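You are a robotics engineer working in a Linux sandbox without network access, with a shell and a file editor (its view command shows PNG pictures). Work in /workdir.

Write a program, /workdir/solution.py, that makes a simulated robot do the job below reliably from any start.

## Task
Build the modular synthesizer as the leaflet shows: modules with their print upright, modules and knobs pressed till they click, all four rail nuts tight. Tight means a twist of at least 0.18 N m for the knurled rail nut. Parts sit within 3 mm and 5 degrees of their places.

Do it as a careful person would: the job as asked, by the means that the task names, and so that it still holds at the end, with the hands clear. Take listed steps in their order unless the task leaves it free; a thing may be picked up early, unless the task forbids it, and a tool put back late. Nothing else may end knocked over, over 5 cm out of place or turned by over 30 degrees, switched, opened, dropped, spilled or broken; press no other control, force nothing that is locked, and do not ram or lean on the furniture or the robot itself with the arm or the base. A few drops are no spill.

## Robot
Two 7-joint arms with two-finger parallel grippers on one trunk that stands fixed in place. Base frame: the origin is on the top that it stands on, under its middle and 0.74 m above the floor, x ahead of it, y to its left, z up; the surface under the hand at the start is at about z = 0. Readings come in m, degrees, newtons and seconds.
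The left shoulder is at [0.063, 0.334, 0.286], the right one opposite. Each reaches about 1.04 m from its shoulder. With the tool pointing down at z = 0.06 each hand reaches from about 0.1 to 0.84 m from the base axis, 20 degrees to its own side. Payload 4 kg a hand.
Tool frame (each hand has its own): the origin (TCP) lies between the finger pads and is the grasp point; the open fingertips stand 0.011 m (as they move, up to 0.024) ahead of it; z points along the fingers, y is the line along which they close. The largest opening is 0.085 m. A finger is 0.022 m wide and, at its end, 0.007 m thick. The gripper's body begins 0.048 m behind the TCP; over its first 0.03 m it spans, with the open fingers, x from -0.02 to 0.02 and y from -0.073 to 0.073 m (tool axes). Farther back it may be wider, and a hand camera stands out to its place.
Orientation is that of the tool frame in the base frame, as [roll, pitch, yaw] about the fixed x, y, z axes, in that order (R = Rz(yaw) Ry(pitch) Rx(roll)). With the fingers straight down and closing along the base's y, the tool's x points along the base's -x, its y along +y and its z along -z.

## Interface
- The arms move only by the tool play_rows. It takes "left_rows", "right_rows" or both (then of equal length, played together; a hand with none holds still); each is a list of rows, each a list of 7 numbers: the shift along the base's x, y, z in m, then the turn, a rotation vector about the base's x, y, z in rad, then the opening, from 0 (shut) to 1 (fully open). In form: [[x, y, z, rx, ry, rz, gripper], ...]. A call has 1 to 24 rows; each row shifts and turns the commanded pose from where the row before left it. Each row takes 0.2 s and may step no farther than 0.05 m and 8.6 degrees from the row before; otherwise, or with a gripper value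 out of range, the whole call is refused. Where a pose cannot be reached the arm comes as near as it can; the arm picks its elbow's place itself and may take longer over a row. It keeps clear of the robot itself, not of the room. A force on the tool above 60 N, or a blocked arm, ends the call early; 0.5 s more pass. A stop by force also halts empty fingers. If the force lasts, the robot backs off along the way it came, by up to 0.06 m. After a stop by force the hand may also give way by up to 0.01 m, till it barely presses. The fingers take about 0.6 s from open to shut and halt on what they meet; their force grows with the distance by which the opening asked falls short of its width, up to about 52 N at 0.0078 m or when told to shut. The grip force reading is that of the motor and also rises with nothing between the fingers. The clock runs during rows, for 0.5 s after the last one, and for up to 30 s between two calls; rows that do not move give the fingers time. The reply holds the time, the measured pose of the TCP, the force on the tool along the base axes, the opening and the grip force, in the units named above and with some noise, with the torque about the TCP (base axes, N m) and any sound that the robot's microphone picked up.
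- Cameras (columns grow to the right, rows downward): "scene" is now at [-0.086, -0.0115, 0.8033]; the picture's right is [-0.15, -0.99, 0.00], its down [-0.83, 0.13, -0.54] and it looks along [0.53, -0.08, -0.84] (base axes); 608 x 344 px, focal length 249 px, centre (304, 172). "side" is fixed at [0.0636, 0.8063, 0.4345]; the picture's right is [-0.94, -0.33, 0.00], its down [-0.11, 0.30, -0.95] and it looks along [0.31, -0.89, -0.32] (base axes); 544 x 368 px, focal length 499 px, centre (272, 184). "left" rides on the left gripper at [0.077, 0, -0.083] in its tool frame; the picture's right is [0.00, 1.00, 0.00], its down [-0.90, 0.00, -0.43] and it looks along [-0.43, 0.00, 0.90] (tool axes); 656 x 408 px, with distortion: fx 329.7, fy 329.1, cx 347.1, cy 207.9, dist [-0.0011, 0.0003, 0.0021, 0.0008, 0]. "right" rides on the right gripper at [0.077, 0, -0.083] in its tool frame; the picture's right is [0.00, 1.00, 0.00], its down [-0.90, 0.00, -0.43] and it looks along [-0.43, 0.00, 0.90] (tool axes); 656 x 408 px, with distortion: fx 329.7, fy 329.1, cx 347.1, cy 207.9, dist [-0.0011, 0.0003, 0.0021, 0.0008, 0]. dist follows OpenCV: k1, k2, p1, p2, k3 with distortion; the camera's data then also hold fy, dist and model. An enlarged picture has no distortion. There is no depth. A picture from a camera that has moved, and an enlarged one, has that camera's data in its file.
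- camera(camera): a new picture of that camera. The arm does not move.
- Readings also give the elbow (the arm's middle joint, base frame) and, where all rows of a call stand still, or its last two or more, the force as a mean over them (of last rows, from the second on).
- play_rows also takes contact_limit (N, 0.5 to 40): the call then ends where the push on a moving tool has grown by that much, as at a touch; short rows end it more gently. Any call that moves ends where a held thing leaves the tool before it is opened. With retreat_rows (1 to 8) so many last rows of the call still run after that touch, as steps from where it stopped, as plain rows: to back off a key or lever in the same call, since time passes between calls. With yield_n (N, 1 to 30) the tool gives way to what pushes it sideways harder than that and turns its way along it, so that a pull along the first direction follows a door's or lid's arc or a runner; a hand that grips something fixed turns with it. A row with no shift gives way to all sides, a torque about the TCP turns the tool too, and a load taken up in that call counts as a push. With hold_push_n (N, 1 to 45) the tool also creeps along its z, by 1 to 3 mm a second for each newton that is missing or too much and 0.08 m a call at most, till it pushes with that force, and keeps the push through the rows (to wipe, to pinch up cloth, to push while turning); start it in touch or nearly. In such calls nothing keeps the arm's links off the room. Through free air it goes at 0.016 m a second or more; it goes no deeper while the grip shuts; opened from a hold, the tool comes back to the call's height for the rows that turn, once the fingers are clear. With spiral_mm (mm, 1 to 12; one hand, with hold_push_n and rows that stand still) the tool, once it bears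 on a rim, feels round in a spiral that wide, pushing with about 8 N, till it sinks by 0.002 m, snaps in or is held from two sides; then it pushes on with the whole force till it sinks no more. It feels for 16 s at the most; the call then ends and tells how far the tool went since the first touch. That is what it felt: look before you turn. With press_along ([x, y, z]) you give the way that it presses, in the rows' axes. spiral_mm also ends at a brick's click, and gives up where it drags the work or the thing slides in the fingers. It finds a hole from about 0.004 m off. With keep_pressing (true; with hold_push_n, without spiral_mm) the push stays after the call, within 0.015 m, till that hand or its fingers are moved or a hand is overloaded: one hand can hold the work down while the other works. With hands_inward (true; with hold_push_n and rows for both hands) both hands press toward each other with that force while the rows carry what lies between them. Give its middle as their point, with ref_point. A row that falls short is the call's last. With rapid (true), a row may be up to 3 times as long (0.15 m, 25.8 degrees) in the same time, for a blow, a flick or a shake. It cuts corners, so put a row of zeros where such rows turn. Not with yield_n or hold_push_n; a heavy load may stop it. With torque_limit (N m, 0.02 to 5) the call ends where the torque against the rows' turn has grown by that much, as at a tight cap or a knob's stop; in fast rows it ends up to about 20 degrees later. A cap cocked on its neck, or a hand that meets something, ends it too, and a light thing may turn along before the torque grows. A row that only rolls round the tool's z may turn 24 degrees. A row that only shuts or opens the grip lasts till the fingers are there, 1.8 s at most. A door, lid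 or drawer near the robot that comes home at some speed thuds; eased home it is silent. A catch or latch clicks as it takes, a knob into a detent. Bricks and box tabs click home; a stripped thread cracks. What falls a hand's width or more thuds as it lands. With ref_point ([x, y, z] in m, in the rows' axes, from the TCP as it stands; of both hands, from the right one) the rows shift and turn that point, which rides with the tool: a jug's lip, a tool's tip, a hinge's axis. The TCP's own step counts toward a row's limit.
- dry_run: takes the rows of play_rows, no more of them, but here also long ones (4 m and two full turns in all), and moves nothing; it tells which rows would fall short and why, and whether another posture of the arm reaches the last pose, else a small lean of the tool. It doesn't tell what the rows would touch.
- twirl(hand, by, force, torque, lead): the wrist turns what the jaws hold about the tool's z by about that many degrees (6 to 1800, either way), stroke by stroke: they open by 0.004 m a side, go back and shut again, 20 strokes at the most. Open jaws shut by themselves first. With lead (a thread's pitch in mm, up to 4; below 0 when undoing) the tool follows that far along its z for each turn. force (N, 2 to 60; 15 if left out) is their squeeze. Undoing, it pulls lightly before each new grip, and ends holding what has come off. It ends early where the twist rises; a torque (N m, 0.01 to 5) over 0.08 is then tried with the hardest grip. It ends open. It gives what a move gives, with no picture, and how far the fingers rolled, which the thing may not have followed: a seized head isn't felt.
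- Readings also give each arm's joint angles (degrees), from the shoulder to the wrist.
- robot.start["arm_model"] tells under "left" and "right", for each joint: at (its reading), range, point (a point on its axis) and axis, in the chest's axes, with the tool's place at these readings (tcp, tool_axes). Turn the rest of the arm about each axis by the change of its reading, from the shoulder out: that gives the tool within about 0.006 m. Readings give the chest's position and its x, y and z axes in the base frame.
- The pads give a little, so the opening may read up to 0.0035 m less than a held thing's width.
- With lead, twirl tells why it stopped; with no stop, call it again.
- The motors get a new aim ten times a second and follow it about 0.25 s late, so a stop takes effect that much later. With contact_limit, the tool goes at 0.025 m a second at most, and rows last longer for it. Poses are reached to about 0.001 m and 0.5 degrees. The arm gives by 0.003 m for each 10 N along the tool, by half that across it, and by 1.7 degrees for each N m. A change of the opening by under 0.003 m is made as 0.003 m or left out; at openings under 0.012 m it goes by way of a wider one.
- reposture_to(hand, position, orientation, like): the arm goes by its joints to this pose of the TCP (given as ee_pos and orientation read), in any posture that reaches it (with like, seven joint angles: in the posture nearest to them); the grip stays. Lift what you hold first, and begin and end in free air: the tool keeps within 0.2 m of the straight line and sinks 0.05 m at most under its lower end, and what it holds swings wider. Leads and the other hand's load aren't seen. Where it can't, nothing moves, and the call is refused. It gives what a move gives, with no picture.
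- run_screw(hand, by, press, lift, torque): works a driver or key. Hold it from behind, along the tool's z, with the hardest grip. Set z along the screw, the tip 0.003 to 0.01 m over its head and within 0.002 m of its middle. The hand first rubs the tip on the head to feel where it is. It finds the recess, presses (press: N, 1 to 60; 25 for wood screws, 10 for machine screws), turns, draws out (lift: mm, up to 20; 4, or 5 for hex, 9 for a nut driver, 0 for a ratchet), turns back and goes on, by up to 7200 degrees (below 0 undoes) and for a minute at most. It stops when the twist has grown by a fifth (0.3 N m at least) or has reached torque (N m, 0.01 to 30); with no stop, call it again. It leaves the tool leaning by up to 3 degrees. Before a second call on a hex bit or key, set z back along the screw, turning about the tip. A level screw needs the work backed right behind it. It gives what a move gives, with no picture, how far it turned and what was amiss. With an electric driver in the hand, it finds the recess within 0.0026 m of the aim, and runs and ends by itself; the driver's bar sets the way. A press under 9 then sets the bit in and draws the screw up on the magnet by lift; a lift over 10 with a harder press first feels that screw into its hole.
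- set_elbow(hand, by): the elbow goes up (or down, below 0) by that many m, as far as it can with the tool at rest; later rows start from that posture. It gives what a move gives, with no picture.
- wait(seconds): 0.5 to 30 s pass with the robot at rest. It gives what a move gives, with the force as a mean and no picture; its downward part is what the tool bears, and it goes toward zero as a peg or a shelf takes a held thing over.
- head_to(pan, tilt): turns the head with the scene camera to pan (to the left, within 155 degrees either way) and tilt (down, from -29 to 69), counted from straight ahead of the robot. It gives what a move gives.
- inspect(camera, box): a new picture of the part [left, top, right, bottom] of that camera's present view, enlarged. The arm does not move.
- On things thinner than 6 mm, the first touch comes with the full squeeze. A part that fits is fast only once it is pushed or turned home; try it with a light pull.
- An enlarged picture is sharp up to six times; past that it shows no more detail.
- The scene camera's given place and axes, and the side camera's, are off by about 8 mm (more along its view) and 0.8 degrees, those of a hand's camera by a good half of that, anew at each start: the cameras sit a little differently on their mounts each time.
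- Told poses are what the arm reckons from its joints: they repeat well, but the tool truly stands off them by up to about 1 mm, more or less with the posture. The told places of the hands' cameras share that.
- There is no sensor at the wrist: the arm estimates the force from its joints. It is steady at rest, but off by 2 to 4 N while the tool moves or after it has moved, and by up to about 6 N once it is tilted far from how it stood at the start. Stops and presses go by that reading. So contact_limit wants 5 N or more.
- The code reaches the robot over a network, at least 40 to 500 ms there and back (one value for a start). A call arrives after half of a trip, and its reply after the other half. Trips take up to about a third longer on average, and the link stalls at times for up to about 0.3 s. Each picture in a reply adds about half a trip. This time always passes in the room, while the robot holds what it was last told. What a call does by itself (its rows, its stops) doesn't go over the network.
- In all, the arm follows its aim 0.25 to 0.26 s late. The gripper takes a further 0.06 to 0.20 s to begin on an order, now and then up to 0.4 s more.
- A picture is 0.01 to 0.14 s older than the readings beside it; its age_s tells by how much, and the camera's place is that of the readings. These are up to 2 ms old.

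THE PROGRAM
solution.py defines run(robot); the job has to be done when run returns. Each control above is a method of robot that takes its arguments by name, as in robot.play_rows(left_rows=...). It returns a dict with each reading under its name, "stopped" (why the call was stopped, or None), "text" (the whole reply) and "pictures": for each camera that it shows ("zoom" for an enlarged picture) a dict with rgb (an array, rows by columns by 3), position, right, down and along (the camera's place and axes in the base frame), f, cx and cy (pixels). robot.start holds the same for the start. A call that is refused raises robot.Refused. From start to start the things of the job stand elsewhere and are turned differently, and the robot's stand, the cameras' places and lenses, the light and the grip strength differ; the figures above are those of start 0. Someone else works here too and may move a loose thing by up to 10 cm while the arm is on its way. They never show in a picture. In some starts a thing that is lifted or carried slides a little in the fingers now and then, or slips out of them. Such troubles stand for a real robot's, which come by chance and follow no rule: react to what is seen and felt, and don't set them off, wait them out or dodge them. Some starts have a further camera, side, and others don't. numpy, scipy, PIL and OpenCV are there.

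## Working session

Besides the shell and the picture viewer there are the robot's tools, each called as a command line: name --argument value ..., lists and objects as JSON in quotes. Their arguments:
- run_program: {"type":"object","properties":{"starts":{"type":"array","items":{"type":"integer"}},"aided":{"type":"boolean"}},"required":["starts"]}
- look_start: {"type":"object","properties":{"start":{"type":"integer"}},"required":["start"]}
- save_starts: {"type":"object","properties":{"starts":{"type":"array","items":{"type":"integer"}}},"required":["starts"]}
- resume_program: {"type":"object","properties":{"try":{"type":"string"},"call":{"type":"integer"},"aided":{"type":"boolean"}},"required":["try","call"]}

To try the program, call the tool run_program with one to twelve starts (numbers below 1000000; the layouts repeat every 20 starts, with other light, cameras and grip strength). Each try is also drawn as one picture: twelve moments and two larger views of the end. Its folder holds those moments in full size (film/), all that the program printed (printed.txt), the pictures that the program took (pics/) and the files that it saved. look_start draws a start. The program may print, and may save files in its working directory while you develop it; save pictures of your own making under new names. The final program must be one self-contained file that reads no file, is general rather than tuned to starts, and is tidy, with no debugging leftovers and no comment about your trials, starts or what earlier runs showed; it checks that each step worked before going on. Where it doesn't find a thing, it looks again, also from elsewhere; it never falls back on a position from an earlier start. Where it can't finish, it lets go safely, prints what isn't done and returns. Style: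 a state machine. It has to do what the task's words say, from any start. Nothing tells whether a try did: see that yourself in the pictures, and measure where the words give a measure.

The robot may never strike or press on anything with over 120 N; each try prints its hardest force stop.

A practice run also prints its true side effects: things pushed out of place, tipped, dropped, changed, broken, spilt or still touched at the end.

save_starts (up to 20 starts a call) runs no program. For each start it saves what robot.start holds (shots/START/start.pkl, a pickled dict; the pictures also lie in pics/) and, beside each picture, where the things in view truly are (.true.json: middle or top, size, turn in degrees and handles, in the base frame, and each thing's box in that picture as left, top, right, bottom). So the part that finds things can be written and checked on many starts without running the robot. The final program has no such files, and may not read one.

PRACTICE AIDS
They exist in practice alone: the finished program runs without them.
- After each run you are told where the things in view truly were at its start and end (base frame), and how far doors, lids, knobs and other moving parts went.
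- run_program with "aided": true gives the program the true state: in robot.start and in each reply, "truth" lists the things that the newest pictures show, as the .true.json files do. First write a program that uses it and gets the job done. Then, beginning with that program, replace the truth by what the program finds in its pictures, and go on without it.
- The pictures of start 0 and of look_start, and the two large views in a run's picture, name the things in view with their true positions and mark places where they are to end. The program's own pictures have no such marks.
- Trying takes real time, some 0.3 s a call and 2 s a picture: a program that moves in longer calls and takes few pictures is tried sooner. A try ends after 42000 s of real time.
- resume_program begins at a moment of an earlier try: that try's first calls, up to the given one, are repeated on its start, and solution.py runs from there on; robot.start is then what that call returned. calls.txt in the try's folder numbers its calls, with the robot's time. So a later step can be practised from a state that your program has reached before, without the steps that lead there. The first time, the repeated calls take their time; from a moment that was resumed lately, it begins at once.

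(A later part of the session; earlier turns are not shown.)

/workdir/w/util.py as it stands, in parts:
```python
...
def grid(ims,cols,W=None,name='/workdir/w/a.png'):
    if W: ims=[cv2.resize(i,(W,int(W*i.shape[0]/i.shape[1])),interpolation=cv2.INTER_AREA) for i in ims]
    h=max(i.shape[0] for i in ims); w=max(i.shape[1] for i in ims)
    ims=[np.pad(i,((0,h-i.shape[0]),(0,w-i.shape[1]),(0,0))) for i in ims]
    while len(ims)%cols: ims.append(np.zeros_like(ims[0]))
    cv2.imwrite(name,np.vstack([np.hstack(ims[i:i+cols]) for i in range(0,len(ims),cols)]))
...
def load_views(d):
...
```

```bash
cd /workdir; ls runs src w; python3 - <<'EOF'
exec(open('/workdir/w/util.py').read())
V=load_views('runs/005_start3')
ims=[np.ascontiguousarray((v.rgb[:,:,::-1]*255).astype(np.uint8)) for v in V.values() if v.tag in('survey','closeup')]
grid(ims,3,560)
EOF
```

```text
runs:
002_start0
003_start0
004_start0
005_start0
005_start3

src:
a_geom.py
b_view.py
c_parts.py
d_hand.py
dev.py
e_calib.py

w:
a.png
b.png
c.png
cal0.pkl
e1.py
e2.py
e3.py
hooks.py
m.py
sc0.png
sc1.png
t1.py
t2.py
t3.py
t4.py
util.py[ WARN:0@0.389] global loadsave.cpp:275 findDecoder imread_('runs/005_start3/pics/006_zoom.png'): can't open/read file: check file path/integrity
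[ WARN:0@0.389] global loadsave.cpp:275 findDecoder imread_('runs/005_start3/pics/009_zoom.png'): can't open/read file: check file path/integrity
[ WARN:0@0.418] global loadsave.cpp:275 findDecoder imread_('runs/005_start3/pics/018_zoom.png'): can't open/read file: check file path/integrity
[ WARN:0@0.418] global loadsave.cpp:275 findDecoder imread_('runs/005_start3/pics/021_zoom.png'): can't open/read file: check file path/integrity
[ WARN:0@0.418] global loadsave.cpp:275 findDecoder imread_('runs/005_start3/pics/024_zoom.png'): can't open/read file: check file path/integrity
[ WARN:0@0.418] global loadsave.cpp:275 findDecoder imread_('runs/005_start3/pics/027_zoom.png'): can't open/read file: check file path/integrity
[ WARN:0@0.430] global loadsave.cpp:275 findDecoder imread_('runs/005_start3/pics/033_zoom.png'): can't open/read file: check file path/integrity
[ WARN:0@0.430] global loadsave.cpp:275 findDecoder imread_('runs/005_start3/pics/037_zoom.png'): can't open/read file: check file path/integrity
[ WARN:0@0.430] global loadsave.cpp:275 findDecoder imread_('runs/005_start3/pics/041_zoom.png'): can't open/read file: check file path/integrity
[ WARN:0@0.430] global loadsave.cpp:275 findDecoder imread_('runs/005_start3/pics/045_zoom.png'): can't open/read file: check file path/integrity
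[ WARN:0@0.430] global loadsave.cpp:275 findDecoder imread_('runs/005_start3/pics/049_zoom.png'): can't open/read file: check file path/integrity
[ WARN:0@0.443] global loadsave.cpp:275 findDecoder imread_('runs/005_start3/pics/055_zoom.png'): can't open/read file: check file path/integrity
[ WARN:0@0.443] global loadsave.cpp:275 findDecoder imread_('runs/005_start3/pics/058_zoom.png'): can't open/read file: check file path/integrity
[ WARN:0@0.443] global loadsave.cpp:275 findDecoder imread_('runs/005_start3/pics/061_zoom.png'): can't open/read file: check file path/integrity
[ WARN:0@0.443] global loadsave.cpp:275 findDecoder imread_('runs/005_start3/pics/064_zoom.png'): can't open/read file: check file path/integrity
[ WARN:0@0.443] global loadsave.cpp:275 findDecoder imread_('runs/005_start3/pics/067_zoom.png'): can't open/read file: check file path/integrity
```

View /workdir/w/a.png

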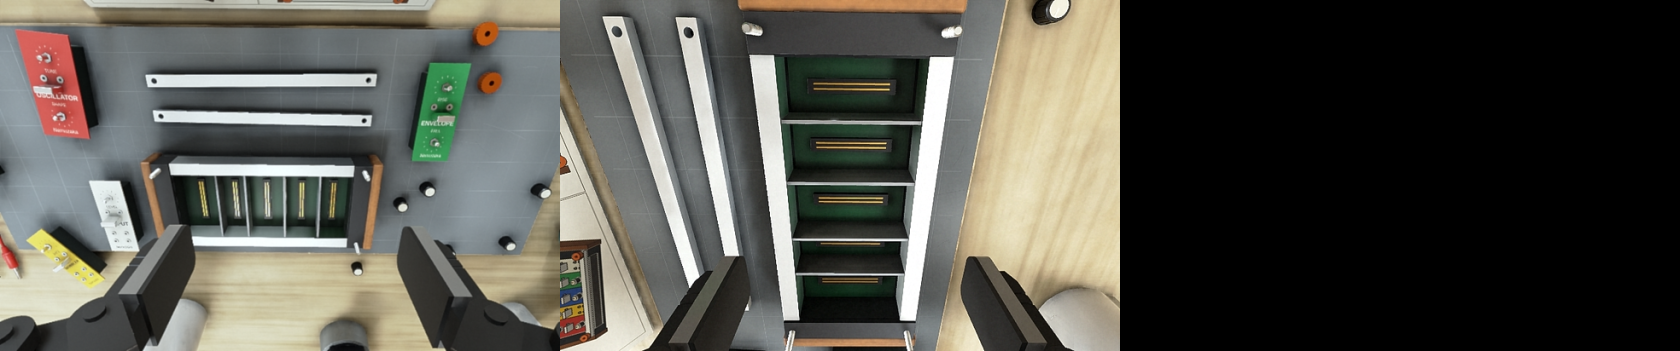

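```bash
cd /workdir; ls; ls w src; cat mk.sh; cat src/a_geom.py src/b_view.py
```

```text
mk.sh
pics
runs
shots
solution.py
src
start0
w
src:
a_geom.py
b_view.py
c_parts.py
d_hand.py
dev.py
e_calib.py

w:
a.png
b.png
c.png
cal0.pkl
e1.py
e2.py
e3.py
hooks.py
m.py
sc0.png
sc1.png
t1.py
t2.py
t3.py
t4.py
util.py
#!/bin/bash
cat "$@" > /workdir/solution.py
"""Builds the modular synthesizer: five modules, two clamp rails, four rail nuts, eight knobs.

Lengths are in metres and angles in degrees. Poses are 4 x 4 matrices in the robot's base frame.
"""
import itertools

import cv2
import numpy as np
from scipy import ndimage
from scipy.optimize import least_squares
from scipy.spatial.transform import Rotation

# ---------------------------------------------------------------- geometry

X, Y, Z = np.eye(3)


def unit(v):
    v = np.asarray(v, float)
    return v / np.maximum(np.linalg.norm(v, axis=-1, keepdims=True), 1e-12)


def wrap(angle, period=360.0):
    return (angle + period / 2) % period - period / 2


def heading(v):
    return float(np.degrees(np.arctan2(v[1], v[0])))


def angle_between(a, b):
    return float(np.degrees(np.arccos(np.clip(unit(a) @ unit(b), -1, 1))))


def turn(axis, angle):
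    return Rotation.from_rotvec(unit(axis) * np.radians(angle)).as_matrix()


def frame(rotation=None, position=(0, 0, 0)):
    pose = np.eye(4)
    if rotation is not None:
        pose[:3, :3] = rotation
    pose[:3, 3] = position
    return pose


def flat(x, y, z=0.0, yaw=0.0):
    return frame(turn(Z, yaw), (x, y, z))


def nudge(six):
    """The small motion given by three shifts and a rotation vector (rad)."""
    return frame(Rotation.from_rotvec(six[3:]).as_matrix(), six[:3])


def shifted(pose, shift):
    return frame(pose[:3, :3], pose[:3, 3] + shift)


def inverse(pose):
    return frame(pose[:3, :3].T, -pose[:3, :3].T @ pose[:3, 3])


def apply(pose, points):
    return np.asarray(points, float) @ pose[:3, :3].T + pose[:3, 3]


def yaw_of(pose):
    return heading(pose[:3, 0])


def tilt_of(pose):
    return angle_between(pose[:3, 2], Z)


class Box:
    """A block between two corners, given in the frame `pose`."""

    def __init__(self, low, high, pose=None):
        self.low, self.high = np.minimum(low, high), np.maximum(low, high)
        self.pose = np.eye(4) if pose is None else pose

    def moved(self, pose):
        return Box(self.low, self.high, pose @ self.pose)

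    def distance(self, points):
        """Distance of each point from the block, below zero inside."""
        local = apply(inverse(self.pose), points)
        out = np.maximum(self.low - local, local - self.high)
        return np.linalg.norm(np.maximum(out, 0), axis=-1) + np.minimum(out.max(axis=-1), 0)

    def hides(self, eye, points):
        """Tells for each point whether the block lies between it and the eye."""
        back = inverse(self.pose)
        start = apply(back, eye)
        way = apply(back, points) - start
        way = np.where(np.abs(way) < 1e-9, 1e-9, way)
        a, b = (self.low - start) / way, (self.high - start) / way
        enter, leave = np.minimum(a, b).max(axis=-1), np.maximum(a, b).min(axis=-1)
        return (enter < leave) & (leave > 0) & (enter < 1 - 0.0012 / np.linalg.norm(way, axis=-1))

    def surface(self, spacing):
        """Points spread over the faces of the block."""
        ticks = [np.linspace(a, b, int(np.ceil((b - a) / spacing)) + 1) for a, b in zip(self.low, self.high)]
        grid = np.stack(np.meshgrid(*ticks), axis=-1).reshape(-1, 3)
        outer = np.any(np.isclose(grid, self.low) | np.isclose(grid, self.high), axis=1)
        return apply(self.pose, grid[outer])


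def centred_box(half_x, half_y, bottom, top, x=0.0, y=0.0):
    return Box((x - half_x, y - half_y, bottom), (x + half_x, y + half_y, top))


# ---------------------------------------------------------------- pictures


class View:
    """One picture with the place of its camera and the blocks that hide things from it."""

    def __init__(self, picture, pose, blockers=()):
        self.rgb = picture["rgb"].astype(np.float32) / 255
        self.height, self.width = self.rgb.shape[:2]
        self.focal = np.array([picture["f"], picture.get("fy", picture["f"])], float)
        self.centre = np.array([picture["cx"], picture["cy"]], float) - 0.5
        self.pose = pose
        self.blockers = list(blockers)

    @property
    def eye(self):
        return self.pose[:3, 3]

    def project(self, points, pose=None):
        local = apply(inverse(self.pose if pose is None else pose), points)
        return local[..., :2] / np.maximum(local[..., 2:], 1e-3) * self.focal + self.centre

    def ray(self, pixels):
        slope = (np.asarray(pixels, float) - self.centre) / self.focal
        return unit(np.concatenate([slope, np.ones_like(slope[..., :1])], axis=-1) @ self.pose[:3, :3].T)

    def on_plane(self, pixels, z):
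        ray = self.ray(pixels)
        return self.eye + ray * (z - self.eye[2]) / np.minimum(ray[..., 2:], -1e-3)

    def scale(self, point):
        """Pixels for each metre at that point."""
        return self.focal[0] / max((np.asarray(point) - self.eye) @ self.pose[:3, 2], 1e-3)

    def sees(self, points, blockers=(), margin=2):
        pixels = self.project(points)
        seen = np.all((pixels > margin) & (pixels < np.array([self.width, self.height]) - 1 - margin), axis=-1)
        for box in itertools.chain(self.blockers, blockers):
            seen &= ~box.hides(self.eye, points)
        return seen

    def sample(self, pixels, image=None):
        image = self.rgb if image is None else image
        pixels = np.asarray(pixels, np.float32)
        rows = pixels.reshape(-1, pixels.shape[-2], 2)
        values = cv2.remap(image, rows, None, cv2.INTER_LINEAR, borderMode=cv2.BORDER_REPLICATE)
        return values.reshape(pixels.shape[:-1] + image.shape[2:])

    def colours(self, points):
        return self.sample(self.project(points))


BRIGHT = np.array([1.0, 1.0, 1.0]) / 3
DARK = -BRIGHT
ANY = np.zeros(3)


class Edges:
    """Points on the edges of a part, each with its direction, its way out and the tint that lies inside."""

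    def __init__(self, points=(), along=(), outward=(), tint=()):
        self.points, self.along, self.outward, self.tint = (
            np.asarray(a, float).reshape(-1, 3) for a in (points, along, outward, tint))

    def __len__(self):
        return len(self.points)

    def __add__(self, other):
        return Edges(*(np.vstack([getattr(self, k), getattr(other, k)])
                       for k in ("points", "along", "outward", "tint")))

    def __getitem__(self, keep):
        return Edges(self.points[keep], self.along[keep], self.outward[keep], self.tint[keep])

    def moved(self, pose):
        rotation = pose[:3, :3].T
        return Edges(apply(pose, self.points), self.along @ rotation, self.outward @ rotation, self.tint)


def line(a, b, outward, tint, spacing=0.003):
    a, b = np.array(a, float), np.array(b, float)
    count = max(6, int(np.linalg.norm(b - a) / spacing))
    points = a + np.linspace(0.08, 0.92, count)[:, None] * (b - a)
    return Edges(points, [unit(b - a)] * count, [outward] * count, [tint] * count)


def circle(x, y, z, radius, tint, count=16):
    angles = np.arange(count) * 2 * np.pi / count
    outward = np.stack([np.cos(angles), np.sin(angles), 0 * angles], axis=1)
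    return Edges(np.array([x, y, z]) + radius * outward, np.cross(Z, outward), outward, [tint] * count)


def rectangle(x0, x1, y0, y1, z, tint, spacing=0.003):
    return (line((x0, y0, z), (x1, y0, z), -Y, tint, spacing) + line((x0, y1, z), (x1, y1, z), Y, tint, spacing)
            + line((x0, y0, z), (x0, y1, z), -X, tint, spacing) + line((x1, y0, z), (x1, y1, z), X, tint, spacing))


class Trace:
    """How much a picture looks like each of some edges, along short lines across them."""

    STEP = 0.5

    def __init__(self, view, edges, pose, reach):
        self.view, self.edges = view, edges
        placed = edges.moved(pose)
        self.base = view.project(placed.points)
        along = unit(view.project(placed.points + 1e-4 * placed.along) - self.base)
        normal = along[:, ::-1] * [1, -1]
        side = np.sum(normal * (view.project(placed.points + 1e-4 * placed.outward) - self.base), axis=1)
        self.normal = normal * np.where(side < 0, -1, 1)[:, None]
        self.scale = view.scale(placed.points.mean(axis=0))
        count = int(max(reach * self.scale, 2.5) / self.STEP) + 3
        self.offsets = np.arange(-count, count + 1) * self.STEP
        across = self.base[:, None] + self.offsets[None, :, None] * self.normal[:, None]
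        colours = np.mean([view.sample(across + k * along[:, None]) for k in (-1.5, -0.5, 0.5, 1.5)], axis=0)
        fall = -ndimage.gaussian_filter1d(colours, 1.6, axis=1, order=1, mode="nearest") / self.STEP
        plain = ~edges.tint.any(axis=1)
        strength = np.einsum("nkc,nc->nk", fall, edges.tint)
        strength[plain] = np.linalg.norm(fall[plain], axis=2) / np.sqrt(3)
        self.strength = np.maximum(strength, 0) / (colours.mean(axis=2) + 0.2)

    def offset_of(self, pixels):
        return np.sum((pixels - self.base) * self.normal, axis=-1)

    def support(self, offsets):
        """The mean likeness where the edges would lie at these offsets (one row for each guess)."""
        wide = ndimage.maximum_filter1d(self.strength, 5, axis=1)
        likeness = np.pad(wide / (wide + 0.08), ((0, 0), (1, 1)))
        index = np.clip(np.rint((offsets - self.offsets[0]) / self.STEP).astype(int) + 1, 0, len(self.offsets) + 1)
        return likeness[np.arange(len(self.edges)), index].mean(axis=-1)

    def peaks(self):
        """The offset of the best edge on each line, and whether there is one."""
        inner = self.strength[:, 1:-1]
        is_peak = (inner >= self.strength[:, :-2]) & (inner > self.strength[:, 2:])
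        nearness = 1 - 0.5 * (self.offsets[1:-1] / self.offsets[-1]) ** 2
        index = np.argmax(inner * is_peak * nearness, axis=1)
        rows = np.arange(len(index))
        before, top, after = (self.strength[rows, index + k] for k in range(3))
        found = is_peak[rows, index] & (top > 0.02)
        part = 0.5 * (before - after) / np.minimum(before - 2 * top + after, -1e-9)
        return self.offsets[index + 1] + self.STEP * np.clip(part, -1, 1), found


def traces_for(views, model, pose, reach, blockers=()):
    """Traces of the edges that each view shows of a model: a function from the eye's place to edges."""
    traces = []
    for view in views:
        edges = model(apply(inverse(pose), view.eye))
        edges = edges[view.sees(apply(pose, edges.points), blockers, margin=5)]
        if len(edges) >= 6:
            traces.append(Trace(view, edges, pose, reach))
    return traces


def search_pose(view, model, pose, reach, swing, blockers=(), rise=0.0):
    """The shift (up to reach, and rise in height) and turn (up to swing) that lays a model best on a picture."""
    points = model(apply(inverse(pose), view.eye)).points
    radius = np.linalg.norm(points[:, :2], axis=1).max()
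    best = (-1.0, pose)
    for height in np.linspace(-rise, rise, 2 * int(np.ceil(rise / 0.004)) + 1):
        way = pose[:3, 3] - view.eye
        level = shifted(pose, way * height / way[2])
        for trace in traces_for([view], model, level, 1.3 * reach + np.radians(swing) * radius, blockers):
            step = max(reach / 14, 1.5 / trace.scale)
            shifts = np.arange(-int(reach / step), int(reach / step) + 1) * step
            angles = np.linspace(-swing, swing, 2 * int(np.ceil(np.radians(swing) * radius / step / 1.5)) + 1)
            guesses = np.stack(np.meshgrid(shifts, shifts, angles), axis=-1).reshape(-1, 3)

            def moved(guess):
                return frame(turn(Z, guess[2]) @ level[:3, :3], level[:3, 3] + [guess[0], guess[1], 0])

            slopes = np.array([trace.offset_of(view.project(apply(moved(small), trace.edges.points))) / small.sum()
                               for small in np.diag([1e-4, 1e-4, 0.05])])
            support = trace.support(guesses @ slopes)
            if support.max() > best[0]:
                best = (support.max(), moved(guesses[np.argmax(support)]))
    return best[1]


class Fit:
    """A fitted pose, the share of the expected edges that were found there, and how far it may be off."""

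    def __init__(self, pose, share=0.0, doubt=np.inf):
        self.pose, self.share, self.doubt = pose, share, doubt


def robust(misses, width):
    return misses / (1 + (misses / width) ** 2) ** 0.45


def fit_pose(views, model, pose, slack, blockers=(), reaches=(0.002, 0.001, 0.0006)):
    """Moves a model till its edges lie on those of the pictures.

    slack: how far the pose may give along and about its own axes (three lengths, three angles).
    """
    slack = np.maximum(np.concatenate([slack[:3], np.radians(slack[3:])]), 1e-7)
    change = np.zeros(6)
    for reach in reaches:
        traces = traces_for(views, model, pose @ nudge(change * slack), reach, blockers)
        if not traces:
            return Fit(pose)
        peaks = [trace.peaks() for trace in traces]

        def misses(change):
            placed = pose @ nudge(change * slack)
            return np.concatenate([(t.offset_of(t.view.project(apply(placed, t.edges.points))) - offsets)[found]
                                   for t, (offsets, found) in zip(traces, peaks)])

        width = max(0.7, 0.3 * reach * traces[0].scale)
        result = least_squares(lambda c: np.concatenate([robust(misses(c), width), c]), change, max_nfev=25)
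        change = result.x
    close = np.abs(misses(change)) < max(1.2, 0.0003 * traces[0].scale)
    spread = np.sqrt(np.diag(np.linalg.inv(result.jac.T @ result.jac))) * slack
    return Fit(pose @ nudge(change * slack), close.sum() / sum(len(t.edges) for t in traces), spread[:2].max())
```

```bash
cd /workdir; cat src/c_parts.py src/d_hand.py src/e_calib.py
```

```text
# ---------------------------------------------------------------- the parts
# Each part's frame lies in the middle of its underside. For the case and the modules x runs along
# the row of modules and y toward the top of the print.

MAT_TOP = 0.011
GRID = 0.00508
CASE_RAIL_TOP, DECK, STUD_TOP = 0.0445, 0.0465, 0.070
STUD_X, STUD_Y = 0.141, 0.0606
PANEL_TOP, PANEL_HALF, HANDLE_TOP = 0.028, 0.064, 0.048
GOLD, WOOD = np.array([0.7, 0.4, -0.6]), np.array([0.8, 0.0, -0.8])
GREY, METAL = (0.42, 0.42, 0.43), (0.85, 0.85, 0.85)
SLOT_EDGES = (np.cumsum([0, 12, 8, 11, 10, 9]) - 25) * GRID
SLOTS = (SLOT_EDGES[:-1] + SLOT_EDGES[1:]) / 2


def case_edges(eye):
    edges = Edges()
    for side in (-1, 1):
        inner, outer = sorted((side * 0.0522, side * 0.0691))
        edges += rectangle(-0.1271, 0.1271, inner, outer, CASE_RAIL_TOP, BRIGHT, 0.005)
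        edges += line((side * 0.1525, -0.055, 0.0457), (side * 0.1525, 0.055, 0.0457), -side * X, WOOD, 0.008)
        for x in SLOT_EDGES[1:-1] + side * 0.0018:
            edges += line((x, -0.05, 0.0424), (x, 0.05, 0.0424), side * X, BRIGHT, 0.008)
        for x in SLOTS + side * 0.0032:
            edges += line((x, -0.028, 0.0182), (x, 0.028, 0.0182), side * X, GOLD, 0.008)
    return edges


def case_blocks():
    blocks = [centred_box(0.0012, 0.052, 0, 0.0424, x) for x in SLOT_EDGES[1:-1]]
    for side in (-1, 1):
        blocks.append(centred_box(0.127, 0.0083, 0, CASE_RAIL_TOP, y=side * STUD_Y))
        blocks.append(centred_box(0.0127, 0.069, 0, DECK, x=side * 0.1398))
        blocks.append(centred_box(0.0066, 0.072, 0, 0.0457, x=side * 0.1594))
        blocks += [centred_box(0.003, 0.003, DECK, STUD_TOP, side * STUD_X, y) for y in (-STUD_Y, STUD_Y)]
    return blocks


def case_patches():
    """The empty case from above, as coloured rectangles (x0, x1, y0, y1, colour)."""
    patches = [(-0.174, 0.174, -0.08, 0.08, GREY), (-0.166, 0.166, -0.072, 0.072, (0.7, 0.42, 0.22)),
               (-0.153, 0.153, -0.072, 0.072, (0.22, 0.21, 0.22)), (-0.127, 0.127, -0.069, 0.069, METAL),
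               (-0.127, 0.127, -0.052, 0.052, (0.08, 0.15, 0.1))]
    return patches + [(x - 0.002, x + 0.002, -0.052, 0.052, (0.5, 0.5, 0.5)) for x in SLOT_EDGES[1:-1]]


def paint(patches, cell):
    """A picture of coloured rectangles with the frame's origin in its middle; rows run along y."""
    half = np.ceil(np.abs(np.array([p[:4] for p in patches])).max(axis=0)[[1, 3]] / cell - 0.5).astype(int)
    fine = 4
    x, y = np.meshgrid(*[((np.arange((2 * h + 1) * fine) + 0.5) / fine - h - 0.5) * cell for h in half])
    image = np.zeros(x.shape + (3,), np.float32) + np.float32(patches[0][4])
    for x0, x1, y0, y1, colour in patches:
        image[(x >= x0) & (x <= x1) & (y >= y0) & (y <= y1)] = colour
    return cv2.resize(image, tuple(2 * half + 1), interpolation=cv2.INTER_AREA)


def match_patches(view, patches, z, centre, radius, cell, yaws, count=3):
    """The best places for a pattern that lies level at height z: a list of (score, x, y, yaw)."""
    pattern = paint(patches, cell)
    half = np.array(pattern.shape[1::-1]) // 2
    blur = 0.4 * cell * view.scale((*centre, z))
    image = cv2.GaussianBlur(view.rgb, (0, 0), blur) if blur > 0.5 else view.rgb
    steps = int(radius / cell)
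    x, y = np.meshgrid(*[np.arange(-steps - h, steps + h + 1) * cell for h in half])
    grid = np.stack([x, y, 0 * x], axis=-1)
    inner = grid[half[1]:-half[1], half[0]:-half[0]]
    found = []
    for yaw in yaws:
        pose = flat(*centre, z, yaw)
        scores = cv2.matchTemplate(view.sample(view.project(apply(pose, grid)), image), pattern, cv2.TM_CCOEFF_NORMED)
        peaks = (scores == ndimage.maximum_filter(scores, 7)) & (scores > 0.25)
        places = apply(pose, inner[peaks])
        keep = view.sees(places)
        found += [(float(s), p[0], p[1], yaw) for s, p in zip(scores[peaks][keep], places[keep])]
    best = []
    for guess in sorted(found, reverse=True):
        if all(np.hypot(guess[1] - b[1], guess[2] - b[2]) > 0.03 for b in best):
            best.append(guess)
        if len(best) == count:
            break
    return best


# ---------------------------------------------------------------- the robot

FULL_OPENING = 0.085
STRAIGHT_DOWN = np.diag([-1.0, 1.0, -1.0])
NOMINAL_MOUNT = frame(np.array([[0, -0.90283, -0.43], [1, 0, 0], [0, -0.43, 0.90283]]), (0.0769, 0, -0.083))
UPPER_ARM, FOREARM, WRIST_TO_TCP = 0.421, 0.314, 0.31
TRAVEL_HEIGHT = 0.16


class Trouble(Exception):
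    """A step did not work out."""


def pointing(yaw, lean=0.0):
    """The tool pointing down, turned by yaw; a lean above zero raises the camera's side."""
    return turn(Z, yaw) @ STRAIGHT_DOWN @ turn(Y, lean)


def tool_yaw(pose):
    x, y, z, w = Rotation.from_matrix(pose[:3, :3] @ STRAIGHT_DOWN).as_quat()
    return float(np.degrees(2 * np.arctan2(z, w)))


def camera_pose(picture):
    axes = np.array([picture["right"], picture["down"], picture["along"]], float).T
    return frame(Rotation.from_matrix(axes).as_matrix(), picture["position"])


def fingertip(width):
    """How far the fingertips stand ahead of the TCP at that opening."""
    return np.sqrt(0.0571 ** 2 - (width / 2 - 0.0049) ** 2) - 0.0327


def finger_blocks(width, margin=0.0):
    """Pads, finger bodies and their links, in the tool's frame."""
    tip, half = fingertip(width), width / 2
    blocks = []
    for side in (-1, 1):
        for x, inner, outer, back, front in ((0.011, 0, 0.007, 0.04, 0), (0.011, 0.002, 0.017, 0.04, 0.008),
                                             (0.02, 0.002, 0.033, 0.09, 0.04)):
            blocks.append(Box((-x - margin, side * (half + inner - margin), tip - back),
                              (x + margin, side * (half + outer + margin), tip - front + margin)))
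    return blocks


def sweep(start, end, spin, fractions):
    """Poses on the way between two, turning by spin about the upright."""
    rest = Rotation.from_matrix(turn(Z, -spin) @ end[:3, :3] @ start[:3, :3].T).as_rotvec()
    return [frame(turn(Z, spin * t) @ Rotation.from_rotvec(rest * t).as_matrix() @ start[:3, :3],
                  start[:3, 3] + t * (end[:3, 3] - start[:3, 3])) for t in fractions]


class Rig:
    """The robot with its latest readings."""

    def __init__(self, robot):
        self.robot = robot
        self.readings = dict(robot.start)
        self.left, self.right = Hand(self, "left", 1), Hand(self, "right", -1)
        self.hands = (self.left, self.right)

    def call(self, control, **arguments):
        try:
            reply = getattr(self.robot, control)(**arguments)
        except self.robot.Refused as refusal:
            raise Trouble(f"{control} was refused: {refusal}") from refusal
        if "left_ee_pos" in reply:
            self.readings = reply
        return reply

    def other(self, hand):
        return self.right if hand is self.left else self.left

    def scene(self):
        picture = self.call("camera", camera="scene")["pictures"]["scene"]
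        return View(picture, camera_pose(picture))


class Hand:
    """One arm with its gripper and camera."""

    def __init__(self, rig, name, side):
        self.rig, self.name, self.side = rig, name, side
        start = rig.robot.start
        chest = frame(np.array(start["chest axes"], float).T, start["chest position"])
        first, second = np.array(start["arm_model"][name]["point"][:2], float)
        self.shoulder = apply(chest, (first[0], first[1], second[2]))
        self.lens = start["pictures"][name]
        self.bias = np.asarray(self.lens["position"]) - (self.pose @ NOMINAL_MOUNT)[:3, 3]
        self.mount = NOMINAL_MOUNT
        self.opening = FULL_OPENING

    def reading(self, name):
        return np.array(self.rig.readings[f"{self.name}_{name}"], float)

    @property
    def pose(self):
        rotation = Rotation.from_euler("xyz", self.reading("orientation"), degrees=True).as_matrix()
        return frame(rotation, self.reading("ee_pos"))

    @property
    def width(self):
        return float(self.reading("gripper_width"))

    # what the arm can reach

    def wrist_turn(self, pose):
        """About how far the last joint stands from the middle of its range."""
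        wrist = pose[:3, 3] - WRIST_TO_TCP * pose[:3, 2]
        return wrap(tool_yaw(pose) - heading(wrist - self.shoulder) - 180)

    def ease(self, pose):
        """How far the pose lies within the arm's limits: 1 is comfortable, below 0 is out of reach."""
        way = pose[:3, 3] - WRIST_TO_TCP * pose[:3, 2] - self.shoulder
        span = np.linalg.norm(way)
        if not 0.25 < span < 0.722:
            return -1.0
        ahead = (span ** 2 + UPPER_ARM ** 2 - FOREARM ** 2) / (2 * span)
        elbow = unit(way) * ahead + unit(Z - unit(way) * unit(way)[2]) * np.sqrt(UPPER_ARM ** 2 - ahead ** 2)
        bend = angle_between(way - elbow, pose[:3, 2])
        return min(1.0, (span - 0.25) / 0.04, (0.722 - span) / 0.04, (114 - bend) / 12, (bend - 12) / 12,
                   (np.hypot(*way[:2]) - 0.1) / 0.06, (168 - abs(self.wrist_turn(pose))) / 20)

    def legs(self, poses):
        """(start, end, spin) for each stretch of a way, turning so that the last joint stays in its range."""
        start = self.pose
        joint = -self.side * self.reading("joint angles")[6]
        wrist = joint + wrap(self.wrist_turn(start) - joint)
        legs = []
        for end in poses:
            spin = wrap(tool_yaw(end) - tool_yaw(start))
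            target = self.wrist_turn(end)
            if abs(spin) < 20 and np.linalg.norm(end[:2, 3] - start[:2, 3]) < 0.03:
                wrist += wrap(target - wrist)
            else:
                swing = wrap(tool_yaw(end) - target - tool_yaw(start) + wrist)
                spin, wrist = swing + target - wrist, target
            legs.append((start, end, spin))
            start = end
        return legs

    def rows(self, poses):
        rows, last = [], self.pose
        for pose in poses:
            rotation = Rotation.from_matrix(pose[:3, :3] @ last[:3, :3].T).as_rotvec()
            rows.append([float(v) for v in (*(pose[:3, 3] - last[:3, 3]), *rotation, self.opening / FULL_OPENING)])
            last = pose
        return rows

    def can_follow(self, poses):
        points = []
        for start, end, spin in self.legs(poses):
            count = int(abs(spin) // 100) + 1
            points += sweep(start, end, spin, np.arange(1, count + 1) / count)
        try:
            reply = self.rig.call("dry_run", **{f"{self.name}_rows": self.rows(points[:24])})
        except Trouble:
            return False
        return "would fall short" not in reply["text"]

    # moves

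    def play(self, rows, **options):
        """Plays any number of rows; gives the last reply, with the texts of all."""
        text = ""
        for first in range(0, len(rows), 24):
            reply = self.rig.call("play_rows", **{f"{self.name}_rows": rows[first:first + 24]}, **options)
            text += reply["text"] + "\n"
            if reply["stopped"]:
                break
        return dict(reply, text=text)

    def still(self, count):
        return [[0.0] * 6 + [self.opening / FULL_OPENING] for _ in range(count)]

    def follow(self, poses, step=0.04, rest=2, **options):
        points = []
        for start, end, spin in self.legs(poses):
            tilt = np.degrees(Rotation.from_matrix(turn(Z, -spin) @ end[:3, :3] @ start[:3, :3].T).magnitude())
            count = int(max(np.linalg.norm(end[:3, 3] - start[:3, 3]) / step, (abs(spin) + tilt) / 8.2)) + 1
            points += sweep(start, end, spin, np.arange(1, count + 1) / count)
        return self.play(self.rows(points) + self.still(rest), **options)

    def move(self, poses, step=0.04, rest=2):
        """Goes through free air, and checks that the hand arrived."""
        reply = self.follow(poses, step, rest)
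        if reply["stopped"]:
            raise Trouble(f"the {self.name} hand was stopped: {reply['stopped']}")
        miss = inverse(poses[-1]) @ self.pose
        if np.linalg.norm(miss[:3, 3]) > 0.006 or Rotation.from_matrix(miss[:3, :3]).magnitude() > np.radians(3):
            raise Trouble(f"the {self.name} hand fell short")

    def route(self, end, start=None, height=TRAVEL_HEIGHT):
        """Up, across and down again."""
        start = self.pose if start is None else start
        ends = [shifted(p, Z * max(0.0, height - p[2, 3])) for p in (start, end)]
        return ends + [end]

    def set_opening(self, width):
        self.opening = float(np.clip(width, 0, FULL_OPENING))
        return self.play(self.still(3))

    # the camera

    def camera_at(self, point, distance, rotation, pixel=(0.5, 0.45)):
        """The tool's pose that shows a point at that share of the picture's width and height."""
        lens = View(self.lens, frame(rotation) @ self.mount)
        ray = lens.ray(np.array(pixel) * [lens.width, lens.height])
        return frame(rotation, np.asarray(point) - distance * ray - lens.eye)

    def look(self, points=None, margin=0.0):
        """A picture, enlarged so that it just shows these points with a margin around them."""
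        lens = View(self.lens, self.pose @ self.mount)
        size = np.array([lens.width, lens.height], float)
        middle, share = size / 2, 0.985
        if points is not None:
            points = np.reshape(points, (-1, 3))
            pixels = np.clip(lens.project(points), 0, size)
            pad = margin * lens.scale(points.mean(axis=0))
            low, high = pixels.min(axis=0) - pad, pixels.max(axis=0) + pad
            middle, share = (low + high) / 2, float(np.clip(((high - low) / size).max(), 1 / 6, share))
        half = size * share / 2
        middle = np.clip(middle, half, size - half)
        box = [float(v) for v in (*(middle - half), *(middle + half))]
        picture = self.rig.call("inspect", camera=self.name, box=box)["pictures"]["zoom"]
        tool = shifted(camera_pose(picture), -self.bias) @ inverse(NOMINAL_MOUNT)
        view = View(picture, tool @ self.mount, [b.moved(tool) for b in finger_blocks(self.width, 0.0015)])
        view.tool = tool
        return view


# ---------------------------------------------------------------- calibration


def sight_empty_case(view, guess, radius):
    """The case's pose in one picture of a camera whose mount is only roughly known."""
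    yaws = yaw_of(guess) + np.arange(-6, 7, 3) if radius < 0.1 else np.arange(0, 180, 4)
    found = match_patches(view, case_patches(), MAT_TOP + CASE_RAIL_TOP, guess[:2, 3], radius, 0.004, yaws, 1)
    if not found:
        return Fit(guess)
    _, x, y, yaw = found[0]
    fits = []
    for half_turn in (0, 180):
        pose = search_pose(view, case_edges, flat(x, y, MAT_TOP, yaw + half_turn), 0.008, 3, rise=0.02)
        fits.append(fit_pose([view], case_edges, pose, (0.01, 0.01, 0.01, 1.5, 1.5, 3), reaches=(0.003, 0.002, 0.001)))
    return max(fits, key=lambda fit: fit.share)


def solve_mount(hand, sightings):
    """The camera's true place on the hand and the case's pose, from the case as seen in several pictures."""
    traces = [(view, traces_for([view], case_edges, pose, 0.001)[0]) for view, pose in sightings]
    peaks = [trace.peaks() for _, trace in traces]
    first = sightings[0][1]
    case = flat(first[0, 3], first[1, 3], MAT_TOP, yaw_of(first))
    slack = np.concatenate([[0.008] * 3, [0.015] * 3, [0.02, 0.02, 0.0003, 0.001, 0.001, 0.05],
                            ([0.0002] * 3 + [0.0006] * 3) * len(sightings)])

    def misses(change):
        parts = (change * slack).reshape(-1, 6)
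        mount, placed = NOMINAL_MOUNT @ nudge(parts[0]), case @ nudge(parts[1])
        return np.concatenate([
            (trace.offset_of(view.project(apply(placed, trace.edges.points), view.tool @ mount @ nudge(play)))
             - offsets)[found] for (view, trace), (offsets, found), play in zip(traces, peaks, parts[2:])])

    change = np.zeros(len(slack))
    for width in (30, 2, 0.7):
        change = least_squares(lambda c: np.concatenate([robust(misses(c), width), 0.7 * c]), change, max_nfev=12).x
    parts = (change * slack).reshape(-1, 6)
    if np.abs(change[12:]).max() > 6:
        raise Trouble(f"the {hand.name} camera's pictures of the case disagree")
    hand.mount = NOMINAL_MOUNT @ nudge(parts[0])
    placed = case @ nudge(parts[1])
    return flat(placed[0, 3], placed[1, 3], MAT_TOP, yaw_of(placed))


def within_reach(hand, pose):
    """The pose, drawn toward or away from the shoulder till the arm holds it with ease."""
    way = unit((pose[:3, 3] - hand.shoulder) * [1, 1, 0])
    for shift in sorted(np.arange(-0.3, 0.3, 0.01), key=abs):
        if hand.ease(shifted(pose, shift * way)) > 0.3:
            return shifted(pose, shift * way)
    return pose


def calibrate(hand, case):
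    """Looks at the empty case from several sides to learn where the hand's camera truly sits."""
    stations = ((0, 180, 0, 0.34), (-0.06, 90, 0, 0.22), (0.06, 90, 0, 0.22), (0, 180, 22, 0.26),
                (0.06, 270, 0, 0.22), (-0.06, 270, 0, 0.22))
    sightings = []
    for along, yaw, lean, distance in stations:
        target = apply(case, (along, 0, CASE_RAIL_TOP))
        pose = within_reach(hand, hand.camera_at(target, distance, pointing(yaw, lean), (0.53, 0.42)))
        way = hand.route(pose)
        if not hand.can_follow(way):
            continue
        hand.move(way, rest=3)
        if sightings:
            view = hand.look(apply(case, centred_box(0.166, 0.072, 0.04, 0.05).surface(0.02)), 0.005)
            pose = search_pose(view, case_edges, case, 0.016, 2, rise=0.004)
            fit = fit_pose([view], case_edges, pose, (0.01, 0.01, 0.01, 1.5, 1.5, 3), reaches=(0.003, 0.002, 0.001))
        else:
            view = hand.look()
            fit = sight_empty_case(view, case, 0.15)
        if fit.share > 0.6:
            sightings.append((view, fit.pose))
            case = solve_mount(hand, sightings)
    if len(sightings) < 4:
        raise Trouble(f"the {hand.name} camera did not see the case well")
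    return case
```

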